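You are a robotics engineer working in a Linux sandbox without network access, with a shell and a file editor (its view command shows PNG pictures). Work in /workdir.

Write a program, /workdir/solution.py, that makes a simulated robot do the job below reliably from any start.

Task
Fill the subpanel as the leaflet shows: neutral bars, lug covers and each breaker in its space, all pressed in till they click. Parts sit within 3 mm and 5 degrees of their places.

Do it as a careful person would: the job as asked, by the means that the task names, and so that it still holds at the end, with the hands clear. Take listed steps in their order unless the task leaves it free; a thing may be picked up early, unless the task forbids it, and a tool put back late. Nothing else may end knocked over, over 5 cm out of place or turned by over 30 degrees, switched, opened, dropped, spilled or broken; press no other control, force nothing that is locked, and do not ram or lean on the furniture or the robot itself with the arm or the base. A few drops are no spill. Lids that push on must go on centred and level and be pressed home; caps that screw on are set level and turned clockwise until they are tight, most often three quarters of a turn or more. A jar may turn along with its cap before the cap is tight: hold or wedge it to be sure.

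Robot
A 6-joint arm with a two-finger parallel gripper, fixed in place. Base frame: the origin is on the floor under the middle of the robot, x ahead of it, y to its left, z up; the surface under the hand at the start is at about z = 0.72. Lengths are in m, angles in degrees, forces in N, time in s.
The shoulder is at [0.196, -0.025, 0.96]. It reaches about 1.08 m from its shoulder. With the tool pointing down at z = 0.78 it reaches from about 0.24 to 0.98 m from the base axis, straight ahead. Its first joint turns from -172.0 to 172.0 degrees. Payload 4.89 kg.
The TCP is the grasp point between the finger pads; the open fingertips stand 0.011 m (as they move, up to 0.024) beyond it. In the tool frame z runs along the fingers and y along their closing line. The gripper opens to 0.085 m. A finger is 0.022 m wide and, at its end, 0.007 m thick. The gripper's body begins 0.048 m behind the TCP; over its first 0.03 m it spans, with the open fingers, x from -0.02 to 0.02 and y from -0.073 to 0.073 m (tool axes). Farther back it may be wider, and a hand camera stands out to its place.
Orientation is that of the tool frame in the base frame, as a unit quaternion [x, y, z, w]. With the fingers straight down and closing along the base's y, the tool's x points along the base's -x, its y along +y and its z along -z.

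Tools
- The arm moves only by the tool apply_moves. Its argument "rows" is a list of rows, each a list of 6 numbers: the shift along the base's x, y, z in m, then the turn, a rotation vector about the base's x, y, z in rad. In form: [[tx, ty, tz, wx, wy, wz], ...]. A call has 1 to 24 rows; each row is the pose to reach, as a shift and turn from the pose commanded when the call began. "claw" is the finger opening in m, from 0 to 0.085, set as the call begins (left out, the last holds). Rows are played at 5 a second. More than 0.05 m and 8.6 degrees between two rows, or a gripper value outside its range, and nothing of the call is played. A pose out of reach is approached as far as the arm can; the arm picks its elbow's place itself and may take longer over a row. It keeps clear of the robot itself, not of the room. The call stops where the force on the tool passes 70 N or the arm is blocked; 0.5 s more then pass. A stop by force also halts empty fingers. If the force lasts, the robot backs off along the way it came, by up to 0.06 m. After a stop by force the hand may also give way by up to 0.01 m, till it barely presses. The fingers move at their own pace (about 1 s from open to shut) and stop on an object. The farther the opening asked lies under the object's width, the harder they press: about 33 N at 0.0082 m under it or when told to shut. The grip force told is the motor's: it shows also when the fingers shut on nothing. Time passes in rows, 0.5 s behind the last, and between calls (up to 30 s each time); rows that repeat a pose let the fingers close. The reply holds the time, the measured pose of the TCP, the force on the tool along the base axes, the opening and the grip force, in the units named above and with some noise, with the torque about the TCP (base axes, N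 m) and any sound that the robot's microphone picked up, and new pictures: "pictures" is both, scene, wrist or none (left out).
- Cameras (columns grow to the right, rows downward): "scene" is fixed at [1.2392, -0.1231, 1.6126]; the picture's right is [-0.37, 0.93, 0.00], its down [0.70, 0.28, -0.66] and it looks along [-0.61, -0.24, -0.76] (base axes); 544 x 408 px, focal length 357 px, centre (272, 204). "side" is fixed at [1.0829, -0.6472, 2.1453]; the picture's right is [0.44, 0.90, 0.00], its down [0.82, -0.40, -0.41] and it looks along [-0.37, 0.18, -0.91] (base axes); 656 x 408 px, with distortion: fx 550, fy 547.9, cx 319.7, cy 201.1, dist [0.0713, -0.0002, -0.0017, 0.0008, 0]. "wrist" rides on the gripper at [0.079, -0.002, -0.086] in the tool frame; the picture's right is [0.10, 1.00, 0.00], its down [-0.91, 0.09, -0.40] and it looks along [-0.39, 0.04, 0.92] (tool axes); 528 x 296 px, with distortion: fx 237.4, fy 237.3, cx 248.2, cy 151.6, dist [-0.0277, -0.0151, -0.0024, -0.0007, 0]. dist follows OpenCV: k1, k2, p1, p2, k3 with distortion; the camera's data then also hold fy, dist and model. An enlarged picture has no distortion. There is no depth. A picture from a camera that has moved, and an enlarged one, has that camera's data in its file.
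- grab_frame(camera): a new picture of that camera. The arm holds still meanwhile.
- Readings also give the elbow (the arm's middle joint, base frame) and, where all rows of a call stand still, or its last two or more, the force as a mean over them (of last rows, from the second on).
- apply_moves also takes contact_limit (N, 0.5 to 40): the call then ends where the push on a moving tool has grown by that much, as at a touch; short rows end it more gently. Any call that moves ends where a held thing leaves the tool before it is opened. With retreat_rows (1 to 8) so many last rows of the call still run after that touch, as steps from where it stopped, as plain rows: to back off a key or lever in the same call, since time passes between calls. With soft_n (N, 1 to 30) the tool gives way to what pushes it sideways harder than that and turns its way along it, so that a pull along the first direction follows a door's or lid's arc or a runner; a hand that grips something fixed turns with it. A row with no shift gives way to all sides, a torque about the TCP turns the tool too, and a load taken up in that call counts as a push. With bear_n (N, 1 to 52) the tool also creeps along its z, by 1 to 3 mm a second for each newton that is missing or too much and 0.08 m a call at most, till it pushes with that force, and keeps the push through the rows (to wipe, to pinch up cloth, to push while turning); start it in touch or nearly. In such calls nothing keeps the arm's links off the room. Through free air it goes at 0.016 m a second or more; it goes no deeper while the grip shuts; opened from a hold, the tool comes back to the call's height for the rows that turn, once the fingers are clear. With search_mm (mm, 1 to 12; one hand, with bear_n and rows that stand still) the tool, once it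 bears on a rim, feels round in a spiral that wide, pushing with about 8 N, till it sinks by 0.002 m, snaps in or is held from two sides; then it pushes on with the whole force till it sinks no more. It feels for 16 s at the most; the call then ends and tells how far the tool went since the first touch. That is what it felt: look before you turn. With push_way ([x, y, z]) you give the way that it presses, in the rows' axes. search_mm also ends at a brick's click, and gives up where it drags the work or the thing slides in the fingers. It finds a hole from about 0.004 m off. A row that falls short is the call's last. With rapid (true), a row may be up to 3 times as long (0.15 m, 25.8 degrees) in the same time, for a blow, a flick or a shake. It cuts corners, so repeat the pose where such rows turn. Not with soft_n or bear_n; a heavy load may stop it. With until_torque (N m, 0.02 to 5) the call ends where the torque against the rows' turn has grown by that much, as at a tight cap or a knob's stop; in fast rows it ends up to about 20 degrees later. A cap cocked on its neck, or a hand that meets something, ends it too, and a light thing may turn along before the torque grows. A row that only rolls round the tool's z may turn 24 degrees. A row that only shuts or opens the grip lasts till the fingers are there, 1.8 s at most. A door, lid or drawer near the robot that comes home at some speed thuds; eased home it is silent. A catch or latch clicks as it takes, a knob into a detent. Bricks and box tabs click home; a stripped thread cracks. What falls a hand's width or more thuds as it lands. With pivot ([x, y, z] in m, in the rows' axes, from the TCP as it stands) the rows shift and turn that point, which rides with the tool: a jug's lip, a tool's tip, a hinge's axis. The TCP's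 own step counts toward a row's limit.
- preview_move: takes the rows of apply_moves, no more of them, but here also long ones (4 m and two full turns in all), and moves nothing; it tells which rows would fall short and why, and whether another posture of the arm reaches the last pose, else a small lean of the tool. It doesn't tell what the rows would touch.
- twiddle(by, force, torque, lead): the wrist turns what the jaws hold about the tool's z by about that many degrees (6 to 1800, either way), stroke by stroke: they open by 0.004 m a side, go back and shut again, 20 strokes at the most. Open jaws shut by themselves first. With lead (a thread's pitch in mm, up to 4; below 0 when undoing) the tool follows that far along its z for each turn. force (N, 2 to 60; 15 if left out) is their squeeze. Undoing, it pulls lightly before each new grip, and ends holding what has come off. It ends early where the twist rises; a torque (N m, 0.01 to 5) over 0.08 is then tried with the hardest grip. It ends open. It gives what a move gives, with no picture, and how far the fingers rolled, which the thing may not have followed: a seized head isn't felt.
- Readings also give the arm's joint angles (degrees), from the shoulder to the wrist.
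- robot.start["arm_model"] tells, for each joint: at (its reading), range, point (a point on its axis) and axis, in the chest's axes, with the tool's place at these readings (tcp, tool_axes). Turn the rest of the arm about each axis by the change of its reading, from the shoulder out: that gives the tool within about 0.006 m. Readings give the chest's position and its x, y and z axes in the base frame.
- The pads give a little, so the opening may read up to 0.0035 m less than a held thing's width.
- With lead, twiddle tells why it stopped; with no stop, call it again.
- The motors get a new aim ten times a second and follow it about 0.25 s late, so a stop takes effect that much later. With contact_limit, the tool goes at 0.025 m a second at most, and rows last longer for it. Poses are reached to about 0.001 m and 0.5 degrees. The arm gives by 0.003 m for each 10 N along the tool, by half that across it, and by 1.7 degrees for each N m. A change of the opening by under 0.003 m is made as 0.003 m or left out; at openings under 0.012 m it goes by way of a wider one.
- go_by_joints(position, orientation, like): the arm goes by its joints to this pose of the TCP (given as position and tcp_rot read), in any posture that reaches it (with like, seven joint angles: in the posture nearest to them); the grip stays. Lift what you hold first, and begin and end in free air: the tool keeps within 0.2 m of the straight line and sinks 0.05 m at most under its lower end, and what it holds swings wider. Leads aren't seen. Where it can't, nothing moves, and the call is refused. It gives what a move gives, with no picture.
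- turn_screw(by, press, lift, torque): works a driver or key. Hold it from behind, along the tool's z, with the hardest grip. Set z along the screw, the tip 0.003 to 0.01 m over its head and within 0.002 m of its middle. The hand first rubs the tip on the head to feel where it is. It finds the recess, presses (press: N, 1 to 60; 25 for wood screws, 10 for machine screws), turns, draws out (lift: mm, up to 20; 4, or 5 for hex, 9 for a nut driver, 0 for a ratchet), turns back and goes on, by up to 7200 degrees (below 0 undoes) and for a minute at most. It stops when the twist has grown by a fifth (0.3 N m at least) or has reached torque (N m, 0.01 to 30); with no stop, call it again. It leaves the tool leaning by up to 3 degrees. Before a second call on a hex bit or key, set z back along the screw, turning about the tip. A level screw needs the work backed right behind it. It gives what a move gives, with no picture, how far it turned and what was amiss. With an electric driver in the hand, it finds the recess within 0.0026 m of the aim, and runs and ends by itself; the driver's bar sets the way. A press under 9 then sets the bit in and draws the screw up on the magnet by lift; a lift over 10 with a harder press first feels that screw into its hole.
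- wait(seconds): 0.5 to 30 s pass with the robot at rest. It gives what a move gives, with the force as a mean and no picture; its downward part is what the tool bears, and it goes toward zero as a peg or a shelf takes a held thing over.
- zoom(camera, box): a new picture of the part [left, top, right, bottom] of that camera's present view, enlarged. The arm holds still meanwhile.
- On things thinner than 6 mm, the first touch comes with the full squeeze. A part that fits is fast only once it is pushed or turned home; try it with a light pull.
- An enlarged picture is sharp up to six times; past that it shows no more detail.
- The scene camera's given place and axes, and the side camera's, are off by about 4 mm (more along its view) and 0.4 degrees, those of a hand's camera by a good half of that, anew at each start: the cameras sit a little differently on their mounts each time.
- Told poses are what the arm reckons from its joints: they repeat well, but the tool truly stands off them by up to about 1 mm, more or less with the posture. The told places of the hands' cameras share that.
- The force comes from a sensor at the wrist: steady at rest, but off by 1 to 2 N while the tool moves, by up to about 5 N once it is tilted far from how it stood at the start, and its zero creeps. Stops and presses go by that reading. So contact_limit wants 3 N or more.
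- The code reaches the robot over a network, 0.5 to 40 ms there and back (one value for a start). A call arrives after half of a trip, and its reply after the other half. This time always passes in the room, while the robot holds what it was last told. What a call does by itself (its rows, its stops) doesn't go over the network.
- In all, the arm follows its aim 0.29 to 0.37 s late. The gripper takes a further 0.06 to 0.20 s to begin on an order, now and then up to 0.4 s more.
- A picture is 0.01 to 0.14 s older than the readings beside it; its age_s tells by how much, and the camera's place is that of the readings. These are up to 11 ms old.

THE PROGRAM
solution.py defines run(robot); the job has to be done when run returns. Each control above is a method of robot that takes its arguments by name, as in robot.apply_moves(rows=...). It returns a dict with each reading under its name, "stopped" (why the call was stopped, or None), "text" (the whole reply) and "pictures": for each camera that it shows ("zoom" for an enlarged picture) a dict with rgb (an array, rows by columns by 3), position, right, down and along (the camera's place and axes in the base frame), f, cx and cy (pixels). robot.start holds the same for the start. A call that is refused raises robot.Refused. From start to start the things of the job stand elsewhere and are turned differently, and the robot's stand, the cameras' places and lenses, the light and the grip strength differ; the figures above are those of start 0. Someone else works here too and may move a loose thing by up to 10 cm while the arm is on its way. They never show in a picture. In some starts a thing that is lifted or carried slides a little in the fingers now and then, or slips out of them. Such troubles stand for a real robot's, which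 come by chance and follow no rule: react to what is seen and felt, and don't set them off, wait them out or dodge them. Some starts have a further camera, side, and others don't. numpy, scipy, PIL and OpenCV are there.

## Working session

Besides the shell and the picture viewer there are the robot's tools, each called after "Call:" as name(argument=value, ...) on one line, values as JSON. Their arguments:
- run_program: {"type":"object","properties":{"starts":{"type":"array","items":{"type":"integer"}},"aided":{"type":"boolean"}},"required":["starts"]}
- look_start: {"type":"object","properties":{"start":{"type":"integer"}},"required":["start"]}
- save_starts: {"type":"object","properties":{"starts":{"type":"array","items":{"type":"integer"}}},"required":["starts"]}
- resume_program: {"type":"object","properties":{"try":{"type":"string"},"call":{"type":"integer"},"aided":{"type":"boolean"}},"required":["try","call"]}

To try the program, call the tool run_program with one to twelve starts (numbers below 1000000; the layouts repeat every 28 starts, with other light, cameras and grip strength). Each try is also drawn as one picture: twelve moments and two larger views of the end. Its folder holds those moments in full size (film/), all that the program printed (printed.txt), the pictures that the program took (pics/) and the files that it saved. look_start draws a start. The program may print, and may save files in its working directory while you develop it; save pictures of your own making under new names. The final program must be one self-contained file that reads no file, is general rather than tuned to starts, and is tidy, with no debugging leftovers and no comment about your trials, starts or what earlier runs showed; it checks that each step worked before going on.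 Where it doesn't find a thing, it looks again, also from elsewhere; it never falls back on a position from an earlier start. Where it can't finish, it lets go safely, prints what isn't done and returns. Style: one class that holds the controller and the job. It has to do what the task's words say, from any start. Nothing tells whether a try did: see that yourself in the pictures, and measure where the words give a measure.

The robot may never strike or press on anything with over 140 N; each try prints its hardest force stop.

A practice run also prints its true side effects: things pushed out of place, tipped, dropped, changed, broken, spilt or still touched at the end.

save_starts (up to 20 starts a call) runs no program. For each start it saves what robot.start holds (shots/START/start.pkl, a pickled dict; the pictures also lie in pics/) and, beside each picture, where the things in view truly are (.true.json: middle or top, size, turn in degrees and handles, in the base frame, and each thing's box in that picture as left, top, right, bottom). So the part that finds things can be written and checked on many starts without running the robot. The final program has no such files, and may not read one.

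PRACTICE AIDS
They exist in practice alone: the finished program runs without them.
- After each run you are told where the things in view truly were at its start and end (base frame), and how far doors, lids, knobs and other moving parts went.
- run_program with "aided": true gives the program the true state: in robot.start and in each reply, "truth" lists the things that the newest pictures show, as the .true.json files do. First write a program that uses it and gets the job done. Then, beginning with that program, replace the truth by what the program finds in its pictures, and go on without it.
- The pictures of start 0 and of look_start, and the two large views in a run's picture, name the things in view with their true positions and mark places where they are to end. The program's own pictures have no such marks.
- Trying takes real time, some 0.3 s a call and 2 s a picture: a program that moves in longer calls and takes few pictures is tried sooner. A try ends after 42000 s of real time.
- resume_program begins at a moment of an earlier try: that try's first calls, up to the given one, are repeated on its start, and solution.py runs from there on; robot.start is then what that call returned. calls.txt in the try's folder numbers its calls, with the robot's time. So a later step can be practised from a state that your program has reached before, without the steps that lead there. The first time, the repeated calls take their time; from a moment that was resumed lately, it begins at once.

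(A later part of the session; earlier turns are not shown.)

View /workdir/view/scene_0.jpg

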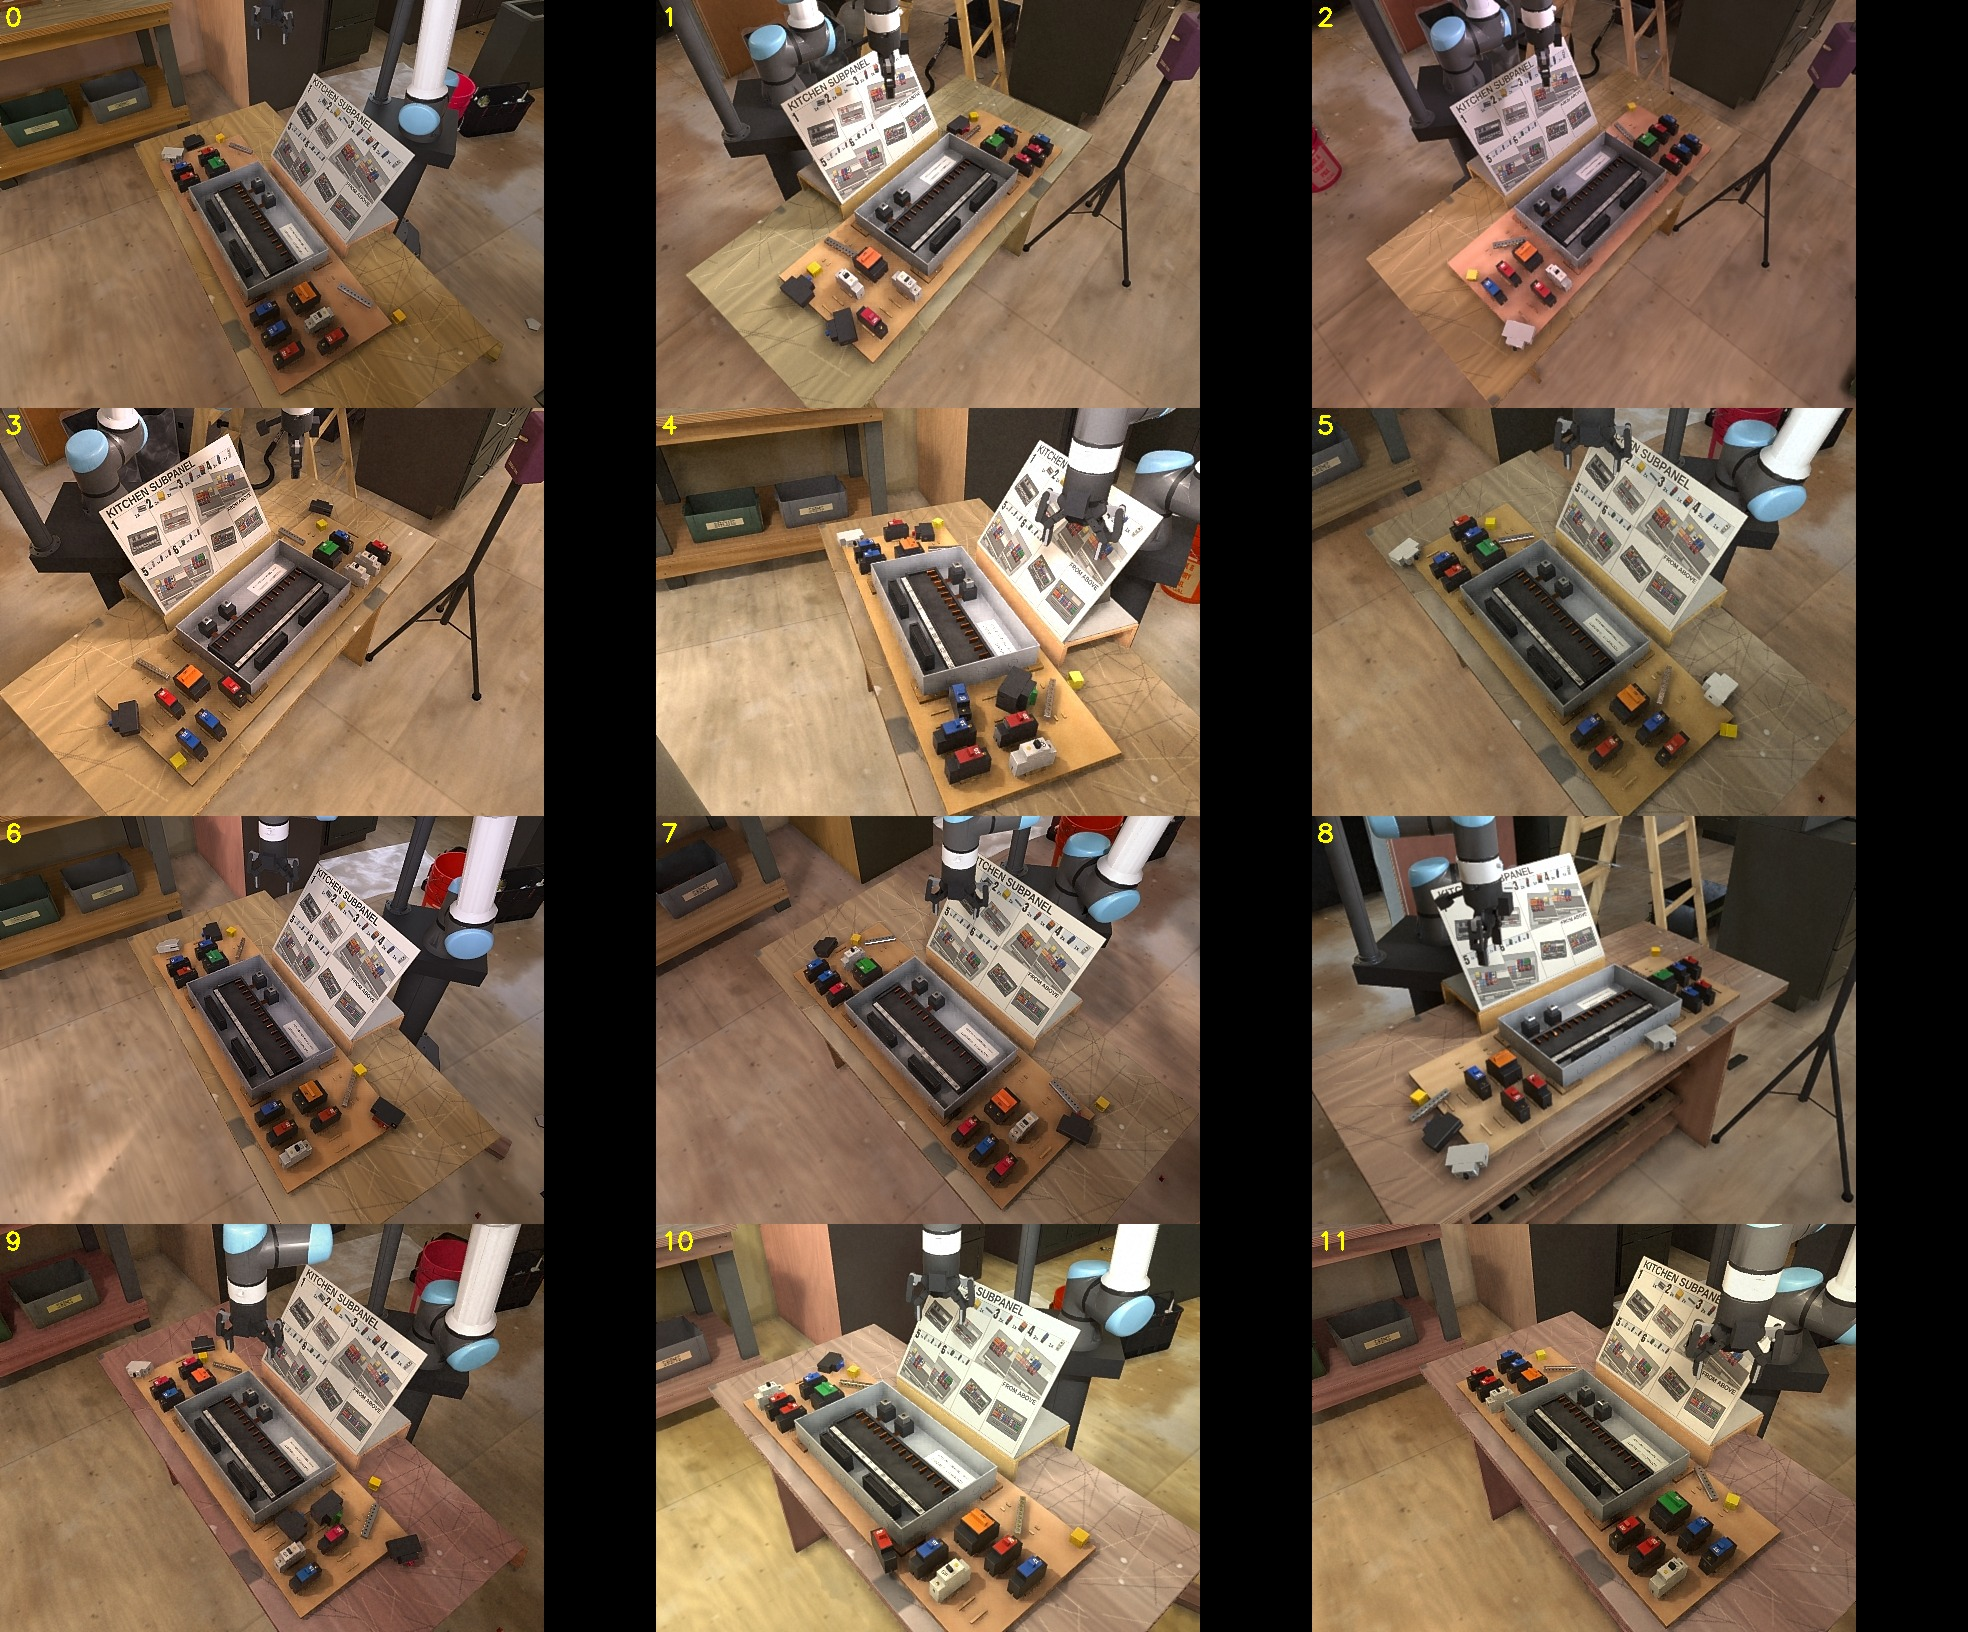

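View /workdir/view/side_0.jpg

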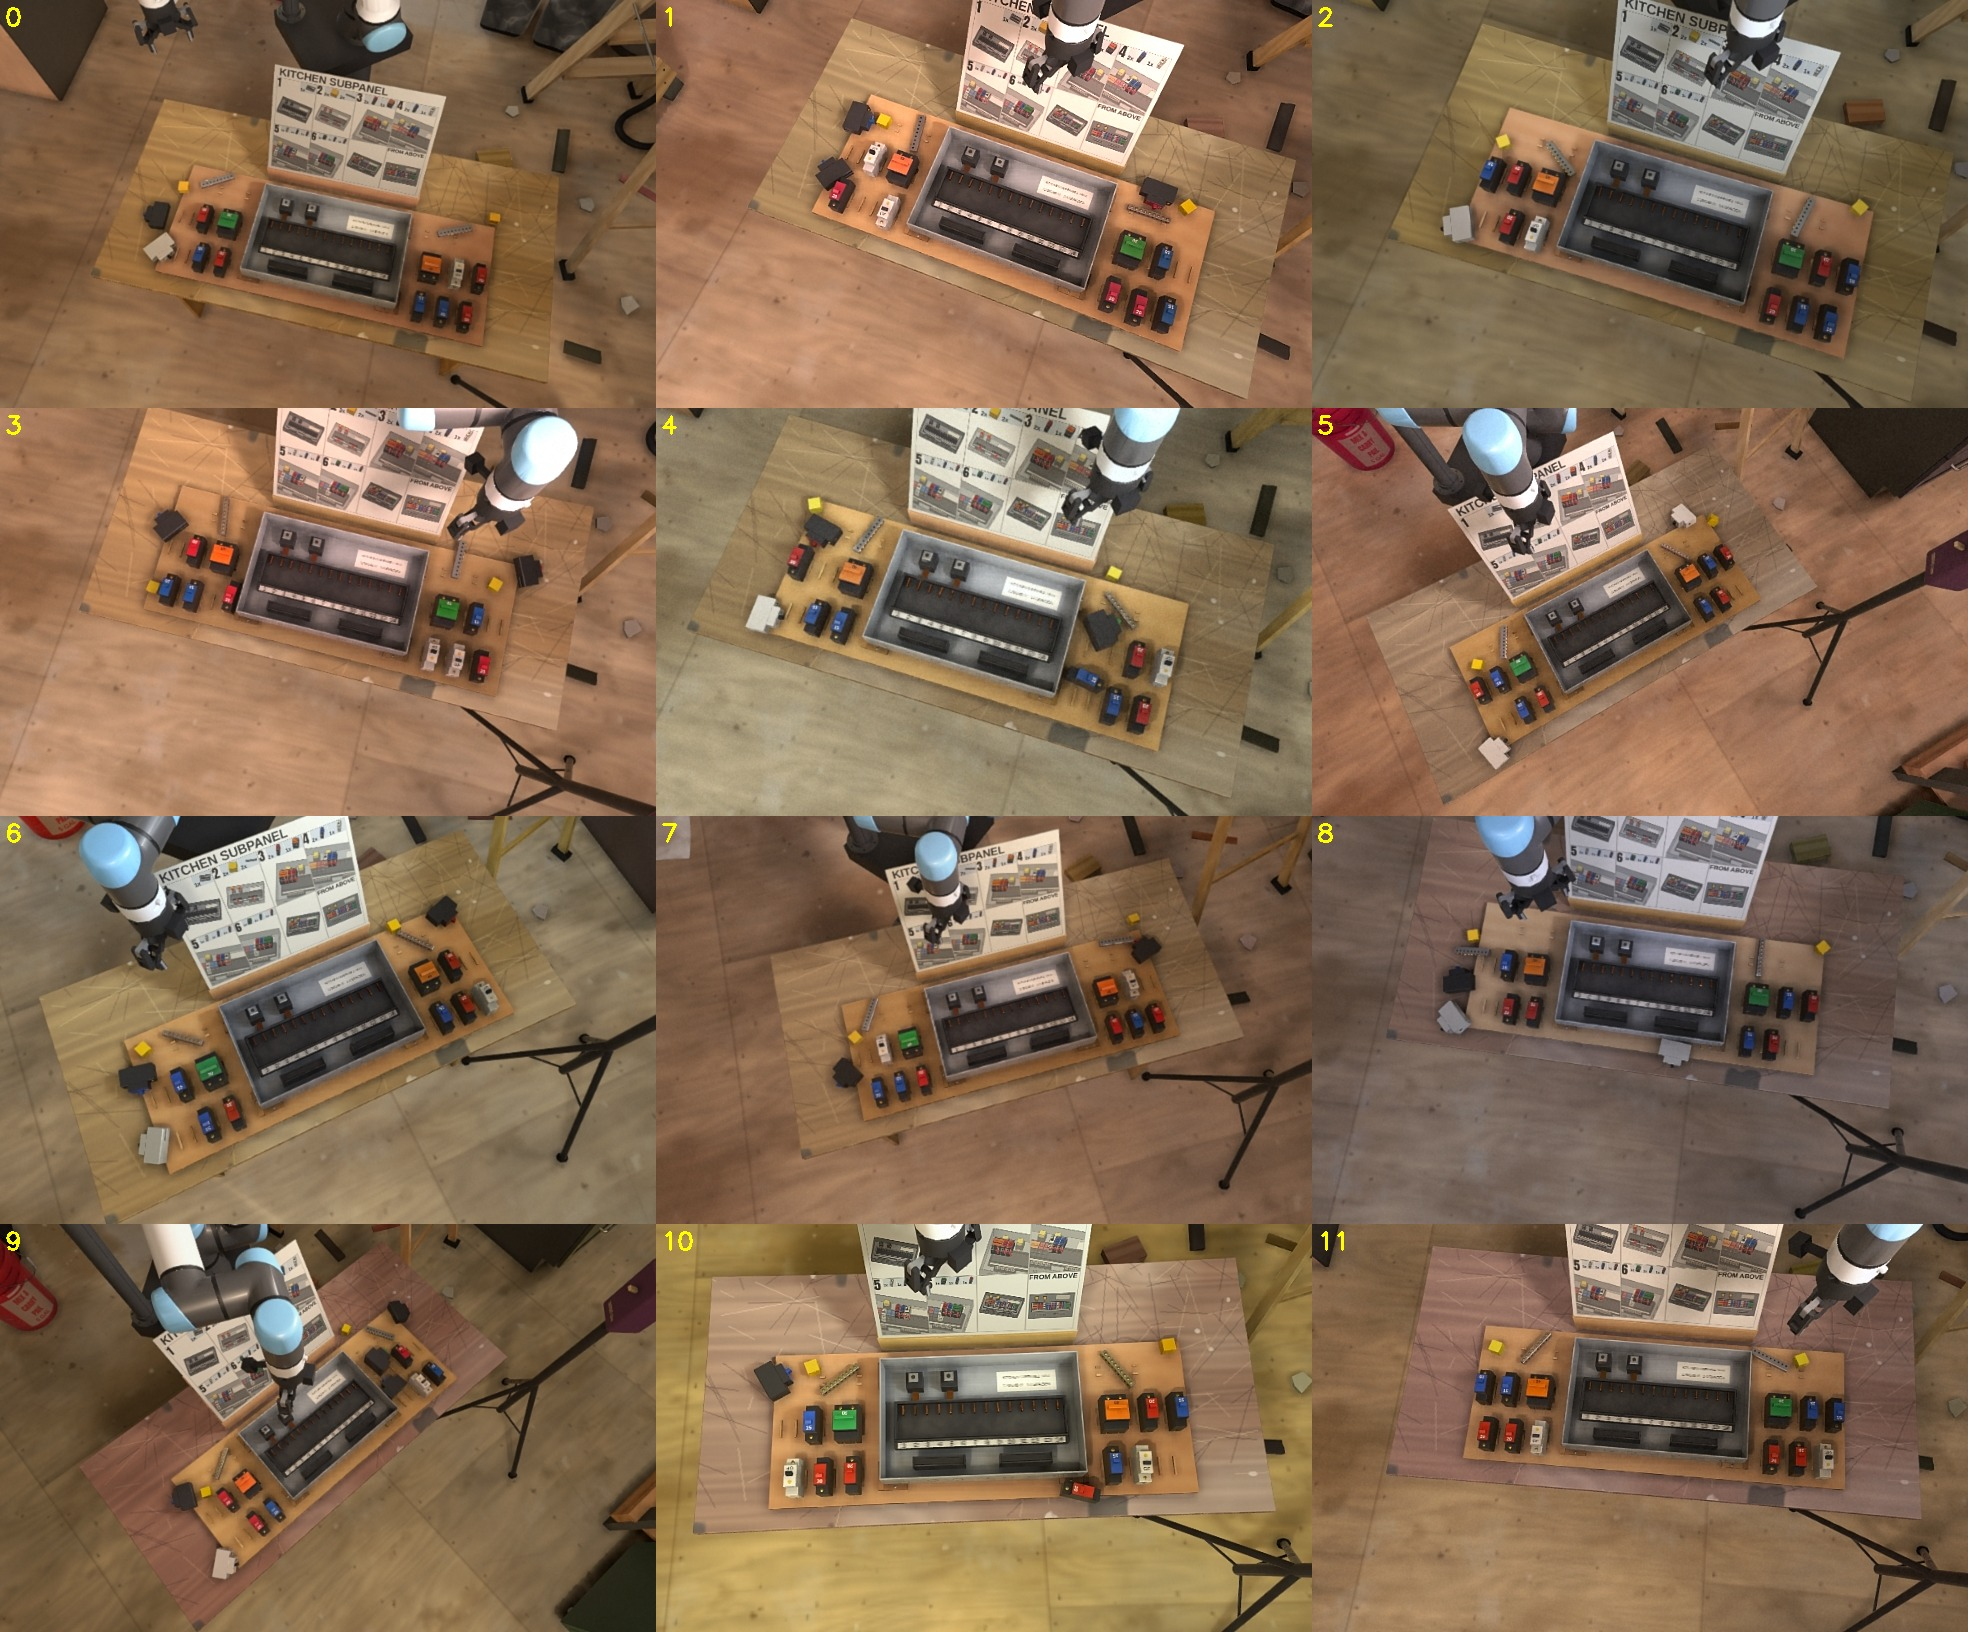

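```bash
cd /workdir && cat > /tmp/b.py <<'E'
import json,glob
for s in range(28):
    T={}
    for c in ['side','scene','wrist']:
        for t in json.load(open(f'shots/{s}/pics/000_{c}.true.json'))['things']:
            T[(t['name'],tuple(t['centre']))]=t
    out=[]
    for t in T.values():
        n=t['name'].replace(' breaker','').replace('yellow lug ','').replace('neutral ','')
        if t['tilt']!=0 or n in('bar','cover'): out.append(f"{n}:{t['tilt']}({t['foot_top_z'][0]*1000:.0f},{(t['foot_top_z'][1]-t['foot_top_z'][0])*1000:.0f})")
    print(s,len(T),' '.join(out), {tuple(t['size']) for t in T.values()} if s<4 else '')
E
python3 /tmp/b.py
cat > solution.py <<'E'
def run(robot):
    print([a for a in dir(robot) if not a.startswith('_')])
    print(robot.start.get('truth'))
    r=robot.zoom(camera='side',box=[262,60,452,205])
    print(r['text']); print({k:(v if k!='rgb' else v.shape) for k,v in r['pictures']['zoom'].items()})
    for b in ([268,70,360,135],[350,80,450,150],[262,120,360,190],[340,135,440,205],[235,180,415,305],[235,180,335,250],[315,230,415,300],[135,165,245,235],[135,220,245,290],[400,205,510,275],[395,265,505,335]):
        robot.zoom(camera='side',box=b)
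    for b in ([180,155,340,295],[235,270,335,345],[300,270,410,350],[215,160,295,220],[210,220,290,280]):
        robot.zoom(camera='scene',box=b)
E
```

```text
0 16 bar:90(734,12) bar:90(734,12) cover:0(734,23) cover:90(720,26) white:90(734,24) blue:90(720,24) {(0.026, 0.026, 0.022), (0.096, 0.012, 0.017), (0.048, 0.073, 0.066), (0.024, 0.073, 0.066)}
1 16 bar:90(737,12) bar:0(737,18) cover:0(737,23) cover:0(737,23) blue:90(737,25) blue:90(737,25) red:90(737,25) {(0.025, 0.076, 0.068), (0.05, 0.076, 0.068), (0.1, 0.012, 0.018), (0.027, 0.027, 0.023)}
2 16 bar:90(734,12) bar:90(734,12) cover:0(734,23) cover:0(734,23) white:90(734,25) {(0.025, 0.076, 0.068), (0.099, 0.012, 0.018), (0.05, 0.076, 0.068), (0.027, 0.027, 0.023)}
3 16 bar:0(727,17) bar:90(727,11) cover:0(727,22) cover:0(727,22) blue:90(727,24) red:106(707,51) {(0.025, 0.075, 0.068), (0.099, 0.012, 0.018), (0.027, 0.027, 0.023), (0.05, 0.075, 0.068)}
4 16 bar:90(731,12) bar:0(731,18) cover:0(731,22) cover:90(716,27) red:90(731,24) white:89(731,25) green double:90(731,49) 
5 16 bar:90(738,11) bar:0(738,17) cover:0(738,22) cover:33(723,39) white:90(738,23) white:89(723,43) 
6 16 bar:0(735,18) bar:0(735,18) cover:0(735,23) cover:0(735,23) white:110(713,60) blue:90(735,24) red:90(735,24) 
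7 16 bar:90(725,12) bar:90(725,12) cover:0(725,22) cover:90(711,26) blue:104(706,50) red:90(725,24) 
8 16 bar:90(726,34) bar:0(740,17) cover:0(726,21) cover:0(740,21) white:99(722,45) blue:93(725,41) white:90(740,23) 
9 16 bar:0(735,17) bar:90(735,11) cover:0(735,21) cover:90(721,25) white:81(720,46) blue:90(735,23) blue:90(735,23) red:105(716,47) green double:90(735,47) 
10 16 bar:0(742,18) bar:0(742,18) cover:0(742,23) cover:0(742,23) blue:90(742,24) 
11 16 bar:0(726,18) bar:90(726,12) cover:0(726,22) cover:0(726,22) 
12 16 bar:0(744,17) bar:0(744,17) cover:0(744,22) cover:90(729,26) white:90(744,24) red:74(728,48) 
13 16 bar:0(725,17) bar:0(725,17) cover:0(725,22) cover:90(711,26) white:106(706,49) blue:90(725,24) red:90(725,24) 
14 16 bar:90(739,11) bar:0(739,17) cover:0(739,22) cover:0(739,22) white:73(725,41) 
15 16 bar:0(739,17) bar:0(739,17) cover:0(739,22) cover:0(739,22) red:90(739,23) white:90(739,23) white:111(720,48) 
16 16 bar:0(728,16) bar:90(728,11) cover:0(728,21) cover:0(728,21) blue:101(710,44) blue:90(728,23) 
17 16 bar:90(730,12) bar:90(730,12) cover:0(730,22) cover:0(730,22) white:90(730,24) red:79(715,51) 
18 16 bar:90(730,11) bar:0(730,17) cover:0(730,22) cover:0(730,22) 
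19 16 bar:90(744,11) bar:0(744,17) cover:0(744,21) cover:0(729,22) 
20 16 bar:0(730,18) bar:0(730,18) cover:0(730,23) cover:90(715,27) white:90(730,25) red:104(709,55) 
21 16 bar:0(733,17) bar:0(733,17) cover:0(733,21) cover:90(719,25) white:90(733,23) blue:77(719,43) white:90(719,38) red:101(714,47) 
22 16 bar:90(741,11) bar:0(741,17) cover:0(741,22) cover:90(726,26) 
23 16 bar:90(738,11) bar:90(738,11) cover:0(723,22) cover:90(723,26) blue:71(723,46) red:90(738,23) 
24 16 bar:90(743,12) bar:90(743,12) cover:0(743,23) cover:180(728,23) blue:100(724,56) 
25 16 bar:0(735,17) bar:0(735,17) cover:0(735,22) cover:180(720,22) white:89(734,25) red:90(735,24) 
26 16 bar:90(741,11) bar:0(741,17) cover:0(741,22) cover:0(741,22) blue:90(741,24) red:90(741,24) 
27 16 bar:90(731,12) bar:0(731,18) cover:180(717,22) cover:0(731,23) white:90(731,24) blue:107(712,51) 
```

Call:
run_program(starts=[0], aided=true)

```text
start 0: the program ran to its end; ended at 1 s after 17 calls; force stops 0; side effects: none; picture: runs/003_start0/film.png
truly, at the start (base frame, m): neutral bar middle [0.332, -0.598, 0.74], turned 83.0 degrees; neutral bar middle [0.76, -0.073, 0.74], turned 75.0 degrees; yellow lug cover middle [0.312, -0.691, 0.745], turned -28.0 degrees; yellow lug cover middle [0.775, 0.045, 0.733], turned 139.0 degrees; orange double breaker middle [0.824, -0.196, 0.767], turned 51.0 degrees; red breaker middle [0.571, -0.678, 0.767], turned -129.0 degrees; red breaker middle [0.435, -0.673, 0.767], turned -129.0 degrees; white breaker middle [0.465, -0.808, 0.746], turned -124.0 degrees; blue breaker middle [0.534, -0.723, 0.767], turned -129.0 degrees; blue breaker middle [0.351, -0.793, 0.732], turned -168.0 degrees; red breaker middle [0.904, -0.097, 0.767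], turned 51.0 degrees; blue breaker middle [0.9, -0.274, 0.767], turned -129.0 degrees; white breaker middle [0.868, -0.142, 0.767], turned 51.0 degrees; red breaker middle [0.973, -0.184, 0.767], turned 51.0 degrees; blue breaker middle [0.936, -0.229, 0.767], turned 51.0 degrees; green double breaker middle [0.479, -0.619, 0.767], turned -129.0 degrees
truly, at the end (base frame, m): neutral bar middle [0.332, -0.598, 0.74], turned 83.0 degrees; neutral bar middle [0.76, -0.073, 0.74], turned 75.0 degrees; yellow lug cover middle [0.312, -0.691, 0.745], turned -28.0 degrees; yellow lug cover middle [0.775, 0.045, 0.733], turned 139.0 degrees; orange double breaker middle [0.824, -0.196, 0.767], turned 51.0 degrees; red breaker middle [0.571, -0.678, 0.767], turned -129.0 degrees; red breaker middle [0.435, -0.673, 0.767], turned -129.0 degrees; white breaker middle [0.465, -0.808, 0.746], turned -124.0 degrees; blue breaker middle [0.534, -0.723, 0.767], turned -129.0 degrees; blue breaker middle [0.351, -0.793, 0.732], turned -168.0 degrees; red breaker middle [0.904, -0.097, 0.767], turned 51.0 degrees; blue breaker middle [0.9, -0.274, 0.767], turned -129.0 degrees; white breaker middle [0.868, -0.142, 0.767], turned 51.0 degrees; red breaker middle [0.973, -0.184, 0.767], turned 51.0 degrees; blue breaker middle [0.936, -0.229, 0.767], turned 51.0 degrees; green double breaker middle [0.479, -0.619, 0.767], turned -129.0 degrees
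746]}, {'name': 'neutral bar', 'centre': [0.76, -0.073, 0.74], 'size': [0.096, 0.012, 0.017], 'yaw': 75.0, 'tilt': 90, 'foot_top_z': [0.734, 0.746]}, {'name': 'yellow lug cover', 'centre': [0.312, -0.691, 0.745], 'size': [0.026, 0.026, 0.022], 'yaw': -28.0, 'tilt': 0, 'foot_top_z': [0.734, 0.757]}, {'name': 'yellow lug cover', 'centre': [0.775, 0.045, 0.733], 'size': [0.026, 0.026, 0.022], 'yaw': 139.0, 'tilt': 90, 'foot_top_z': [0.72, 0.746]}, {'name': 'orange double breaker', 'centre': [0.824, -0.196, 0.767], 'size': [0.048, 0.073, 0.066], 'yaw': 51.0, 'tilt': 0, 'foot_top_z': [0.734, 0.8]}, {'name': 'red breaker', 'centre': [0.571, -0.678, 0.767], 'size': [0.024, 0.073, 0.066], 'yaw': -129.0, 'tilt': 0, 'foot_top_z': [0.734, 0.8]}, {'name': 'red breaker', 'centre': [0.435, -0.673, 0.767], 'size': [0.024, 0.073, 0.066], 'yaw': -129.0, 'tilt': 0, 'foot_top_z': [0.734, 0.8]}, {'name': 'white breaker', 'centre': [0.465, -0.808, 0.746], 'size': [0.024, 0.073, 0.066], 'yaw': -124.0, 'tilt': 90, 'foot_top_z': [0.734, 0.758]}, {'name': 'blue breaker', 'centre': [0.534, -0.723, 0.767], 'size': [0.024, 0.073, 0.066], 'yaw': -129.0, 'tilt': 0, 'foot_top_z': [0.734, 0.8]}, {'name': 'blue breaker', 'centre': [0.351, -0.793, 0.732], 'size': [0.024, 0.073, 0.066], 'yaw': -168.0, 'tilt': 90, 'foot_top_z': [0.72, 0.744]}, {'name': 'red breaker', 'centre': [0.904, -0.097, 0.767], 'size': [0.024, 0.073, 0.066], 'yaw': 51.0, 'tilt': 0, 'foot_top_z': [0.734, 0.8]}, {'name': 'blue breaker', 'centre': [0.9, -0.274, 0.767], 'size': [0.024, 0.073, 0.066], 'yaw': -129.0, 'tilt': 0, 'foot_top_z': [0.734, 0.8]}, {'name': 'white breaker', 'centre': [0.868, -0.142, 0.767], 'size': [0.024, 0.073, 0.066], 'yaw': 51.0, 'tilt': 0, 'foot_top_z': [0.734, 0.8]}, {'name': 'red breaker', 'centre': [0.973,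 -0.184, 0.767], 'size': [0.024, 0.073, 0.066], 'yaw': 51.0, 'tilt': 0, 'foot_top_z': [0.734, 0.8]}, {'name': 'blue breaker', 'centre': [0.936, -0.229, 0.767], 'size': [0.024, 0.073, 0.066], 'yaw': 51.0, 'tilt': 0, 'foot_top_z': [0.734, 0.8]}, {'name': 'green double breaker', 'centre': [0.479, -0.619, 0.767], 'size': [0.048, 0.073, 0.066], 'yaw': -129.0, 'tilt': 0, 'foot_top_z': [0.734, 0.8]}]
2.84 times; it has an f, cx and cy of its own
{'position': array([ 1.0829, -0.6472,  2.1453]), 'right': array([0.4391, 0.8985, 0.    ]), 'down': array([ 0.8185, -0.4   , -0.4124]), 'along': array([-0.3705,  0.1811, -0.911 ]), 'f': 1563.9, 'cx': 222.7, 'cy': 400.2, 'age_s': 0.046, 'rgb': (412, 656, 3)}
```

```bash
cd /workdir && ls -R runs/003_start0; head -c 600 runs/003_start0/printed.txt; echo; tail -n 18 runs/003_start0/printed.txt | cut -c1-300; cat runs/003_start0/calls.txt | head -5
```

```text
runs/003_start0:
calls.txt
film
film.png
pics
printed.txt
solution.py

runs/003_start0/film:
00_0s.png
01_0s.png
02_0s.png
03_0s.png
04_0s.png
05_0s.png
06_1s.png
07_1s.png
08_1s.png
09_1s.png
10_1s.png
11_1s.png

runs/003_start0/pics:
000_scene.json
000_scene.png
000_side.json
000_side.png
000_wrist.json
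000_wrist.png
001_zoom.json
001_zoom.png
002_zoom.json
002_zoom.png
003_zoom.json
003_zoom.png
004_zoom.json
004_zoom.png
005_zoom.json
005_zoom.png
006_zoom.json
006_zoom.png
007_zoom.json
007_zoom.png
008_zoom.json
008_zoom.png
009_zoom.json
009_zoom.png
010_zoom.json
010_zoom.png
011_zoom.json
011_zoom.png
012_zoom.json
012_zoom.png
013_zoom.json
013_zoom.png
014_zoom.json
014_zoom.png
015_zoom.json
015_zoom.png
016_zoom.json
016_zoom.png
017_zoom.json
017_zoom.png
['Refused', 'start']
[{'name': 'neutral bar', 'centre': [0.332, -0.598, 0.74], 'size': [0.096, 0.012, 0.017], 'yaw': 83.0, 'tilt': 90, 'foot_top_z': [0.734, 0.746]}, {'name': 'neutral bar', 'centre': [0.76, -0.073, 0.74], 'size': [0.096, 0.012, 0.017], 'yaw': 75.0, 'tilt': 90, 'foot_top_z': [0.734, 0.746]}, {'name': 'yellow lug cover', 'centre': [0.312, -0.691, 0.745], 'size': [0.026, 0.026, 0.022], 'yaw': -28.0, 'tilt': 0, 'foot_top_z': [0.734, 0.757]}, {'name': 'yellow lug cover', 'centre': [0.775, 0.045, 0.733], 'size': [0.026, 0.026, 0.022], 'yaw': 139.0, 'tilt': 90, 'foot_top_z': [0.72, 0
['Refused', 'start']
[{'name': 'neutral bar', 'centre': [0.332, -0.598, 0.74], 'size': [0.096, 0.012, 0.017], 'yaw': 83.0, 'tilt': 90, 'foot_top_z': [0.734, 0.746]}, {'name': 'neutral bar', 'centre': [0.76, -0.073, 0.74], 'size': [0.096, 0.012, 0.017], 'yaw': 75.0, 'tilt': 90, 'foot_top_z': [0.734, 0.746]}, {'name': 'ye
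2.84 times; it has an f, cx and cy of its own
{'position': array([ 1.0829, -0.6472,  2.1453]), 'right': array([0.4391, 0.8985, 0.    ]), 'down': array([ 0.8185, -0.4   , -0.4124]), 'along': array([-0.3705,  0.1811, -0.911 ]), 'f': 1563.9, 'cx': 222.7, 'cy': 400.2, 'age_s': 0.046, 'rgb': (412, 656, 3)}
1 0.0 s zoom
2 0.1 s zoom
3 0.1 s zoom
4 0.1 s zoom
5 0.2 s zoom
```

View /workdir/runs/003_start0/film.png

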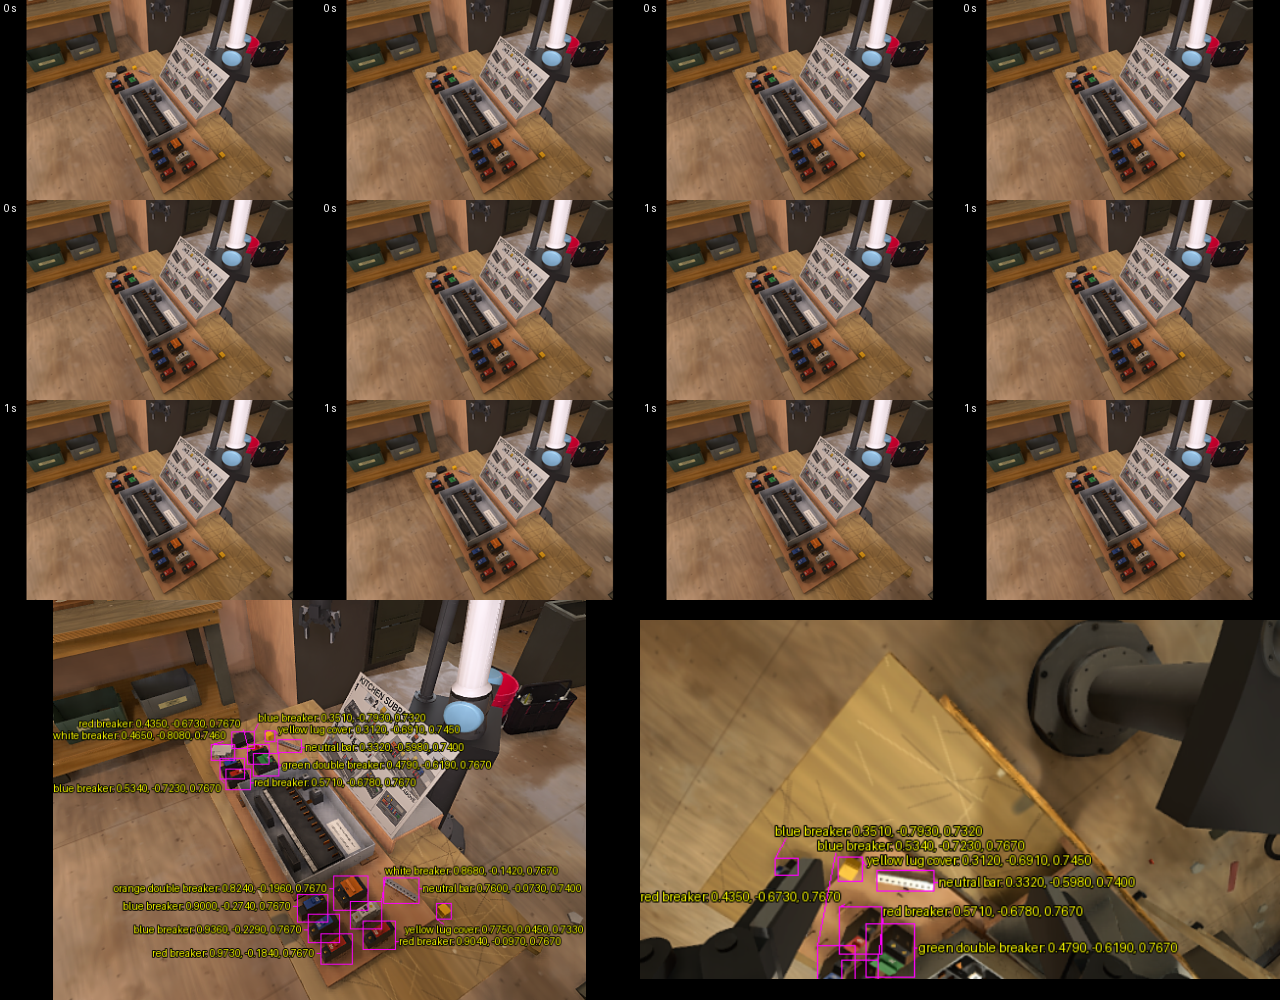

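```bash
cd /workdir && mkdir -p tools && cat > tools/mont.py <<'E'
import sys,cv2,numpy as np
def mont(ims,cols,scale=1.0):
    h=max(i.shape[0] for i in ims); w=max(i.shape[1] for i in ims)
    out=[]
    for i in ims:
        c=np.zeros((h,w,3),np.uint8); c[:i.shape[0],:i.shape[1]]=i; out.append(c)
    while len(out)%cols: out.append(np.zeros((h,w,3),np.uint8))
    M=np.vstack([np.hstack(out[i:i+cols]) for i in range(0,len(out),cols)])
    if scale!=1: M=cv2.resize(M,None,fx=scale,fy=scale,interpolation=cv2.INTER_AREA if scale<1 else cv2.INTER_CUBIC)
    return M
if __name__=='__main__':
    out=sys.argv[1]; cols=int(sys.argv[2]); sc=float(sys.argv[3])
    import os
    g=float(os.environ.get('G',1))
    M=mont([cv2.imread(f) for f in sys.argv[4:]],cols,sc)
    if g!=1: M=(255*(M/255.)**g).astype(np.uint8)
    cv2.imwrite(out,M)
E
python3 tools/mont.py view/a.png 2 1 runs/003_start0/pics/00[2-5]_zoom.png; G=0.7 python3 tools/mont.py view/b.png 2 1 runs/003_start0/pics/00[7-9]_zoom.png runs/003_start0/pics/01[0-2]_zoom.png
```

```text
(no output)
```

View /workdir/view/a.png

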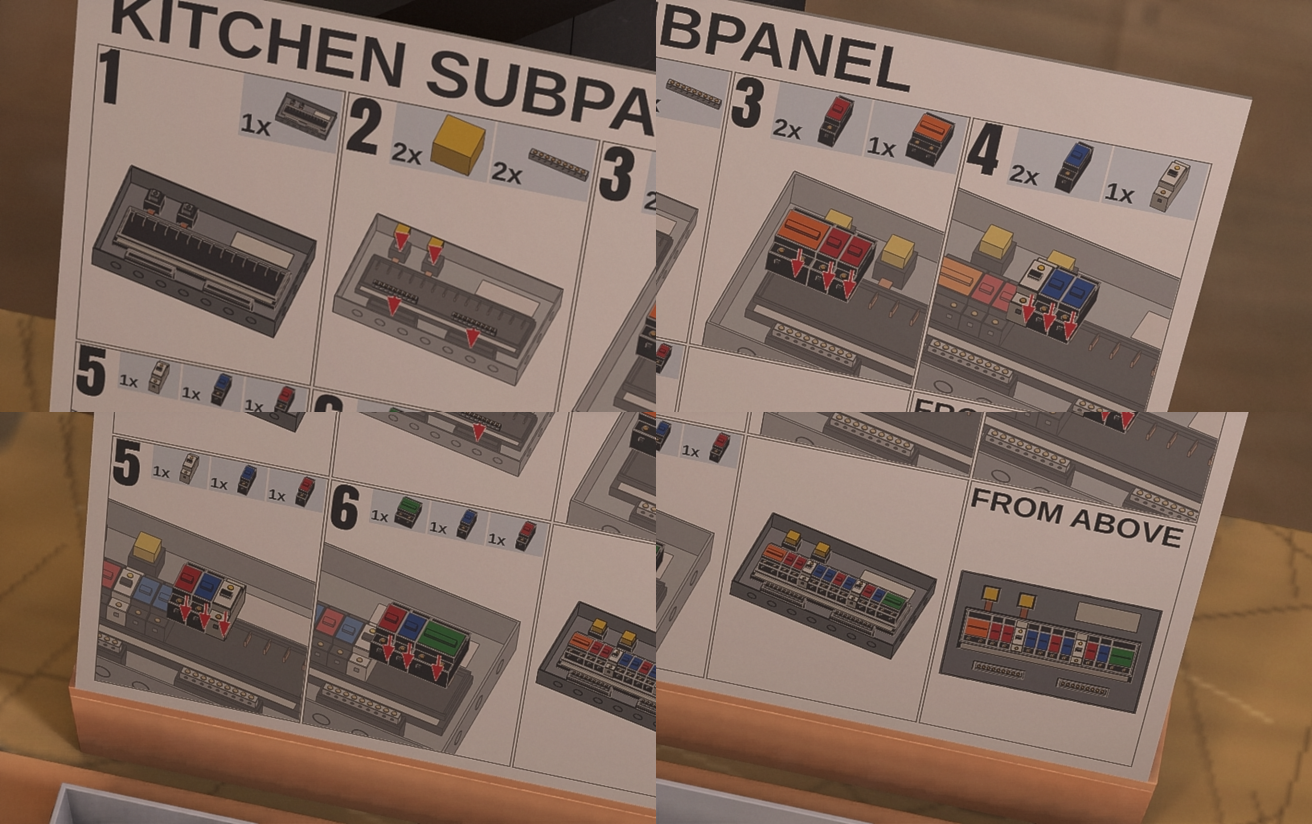

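View /workdir/view/b.png

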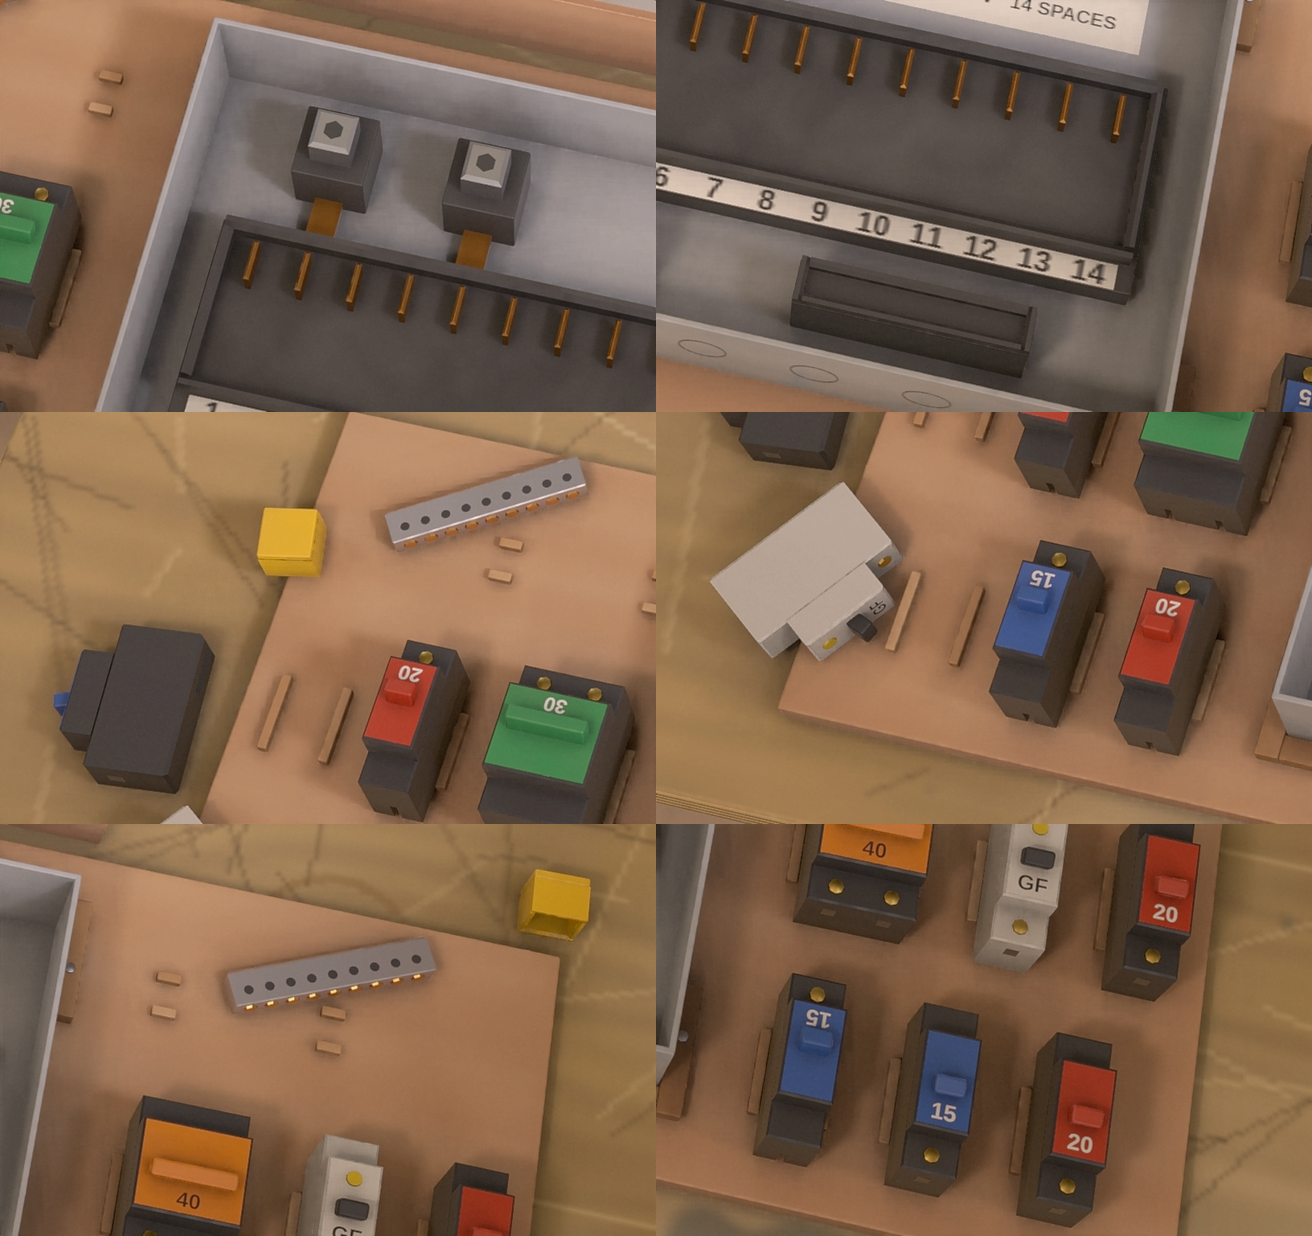

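```bash
cd /workdir
mkdir -p dev && cat > dev/base0.py <<'E'
import numpy as np, pickle, time
from scipy.spatial.transform import Rotation as Rot
def Rz(d): return Rot.from_euler('z',d,degrees=True).as_matrix()
def Ry(d): return Rot.from_euler('y',d,degrees=True).as_matrix()
def Rx(d): return Rot.from_euler('x',d,degrees=True).as_matrix()
DOWN=np.diag([-1.,1,-1])
class B:
    def __init__(s,robot):
        s.r=robot; s.last=robot.start; s.log=[]
    @property
    def p(s): return np.array(s.last['position'])
    @property
    def R(s): return Rot.from_quat(s.last['tcp_rot']).as_matrix()
    def call(s,**k):
        s.last=s.r.apply_moves(**k)
        if s.last['stopped']: print('STOP',s.last['stopped'])
        return s.last
    def go(s,p,R=None,step=0.03,**k):
        R=s.R if R is None else R
        d=np.array(p)-s.p; w=Rot.from_matrix(R@s.R.T).as_rotvec()
        n=int(max(np.linalg.norm(d)/step,np.linalg.norm(w)/np.radians(7.5)))+1
        done=0
        while done<n:
            m=min(22,n-done)
            rows=[np.r_[d,w]*(i+1)/n for i in range(m)]
            done+=m
            if done==n and 'contact_limit' not in k: rows+=[rows[-1]]*2
            s.call(rows=[r.tolist() for r in rows],**k)
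            if s.last['stopped']: break
        return s.last
    def zoomat(s,cam,P,half,tag=''):
        c=s.cam(cam); v=np.array(P)-c['position']; z=v@c['along']
        u=c['cx']+c['f']*(v@c['right'])/z; w=c['cy']+c['f']*(v@c['down'])/z
        H,W=c['rgb'].shape[:2]; hh=min(c['f']*half/z,H/2); hw=hh*W/H
        u=np.clip(u,hw,W-hw); w=np.clip(w,hh,H-hh)
        r=s.r.zoom(camera=cam,box=[int(u-hw),int(w-hh),int(u+hw),int(w+hh)])
        s.log.append(dict(cam=cam,tag=tag,pic=r['pictures']['zoom'],read={k:v for k,v in s.last.items() if k!='pictures'}))
        return r
    def cam(s,cam):
        c=dict(s.r.start['pictures'][cam])
        if cam=='wrist':
            R0=Rot.from_quat(s.r.start['tcp_rot']).as_matrix(); D=s.R@R0.T
            c['position']=s.p+D@(c['position']-s.r.start['position'])
            for k in('right','down','along'): c[k]=D@c[k]
        return c
    def view(s,P,yaw,tilt,dist):
        R=Rz(yaw)@DOWN@Ry(tilt)
        camp=np.array(P)-dist*(R@np.array([-0.30,0,0.954]))
        return s.go(camp-R@np.array([0.079,0,-0.086]),R)
    def save(s): pickle.dump(s.log,open('log.pkl','wb'))
E
cat dev/base0.py > solution.py; cat >> solution.py <<'E'
def run(robot):
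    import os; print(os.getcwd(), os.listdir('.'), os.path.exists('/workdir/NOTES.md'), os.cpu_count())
    b=B(robot)
    C=np.array([0.6515,-0.4075,0.734]); RP=Rz(51)
    W=lambda x,y,z: C+RP@np.array([x,y,z])
    t=time.time()
    print(b.go(b.p+[0,0,0.08])['text'])
    print({k:v for k,v in b.last.items() if k not in('text','truth')})
    b.go(W(-0.3,0,0.38),Rz(-39)@DOWN)
    for yaw,tilt in((-39,15),(-129,0),(-39,-10),(51,0),(120,0)):
        b.view(W(0,0,0.03),yaw,tilt,0.34); print(b.last['joint angles'],b.p)
        r=b.zoomat('wrist',W(0,0,0.03),0.2,'panel')
        for x in(-0.12,0,0.12): b.zoomat('wrist',W(x,0,0.03),0.08 if yaw in(-129,51) else 0.11,'panel')
    print(r['text'],r.keys())
    for c in('scene','side'): b.zoomat(c,b.p+[0,0,0.08],0.13,'hand')
    b.go(W(0,-0.1,0.25),Rz(21)@DOWN)
    for c in('scene','side'): b.zoomat(c,b.p+[0,0,0.08],0.13,'hand')
    b.go(W(0,-0.1,0.25),Rz(-69)@DOWN)
    for c in('scene','side'): b.zoomat(c,b.p+[0,0,0.08],0.13,'hand')
    print(time.time()-t)
    b.save()
E
```

```text
(no output)
```

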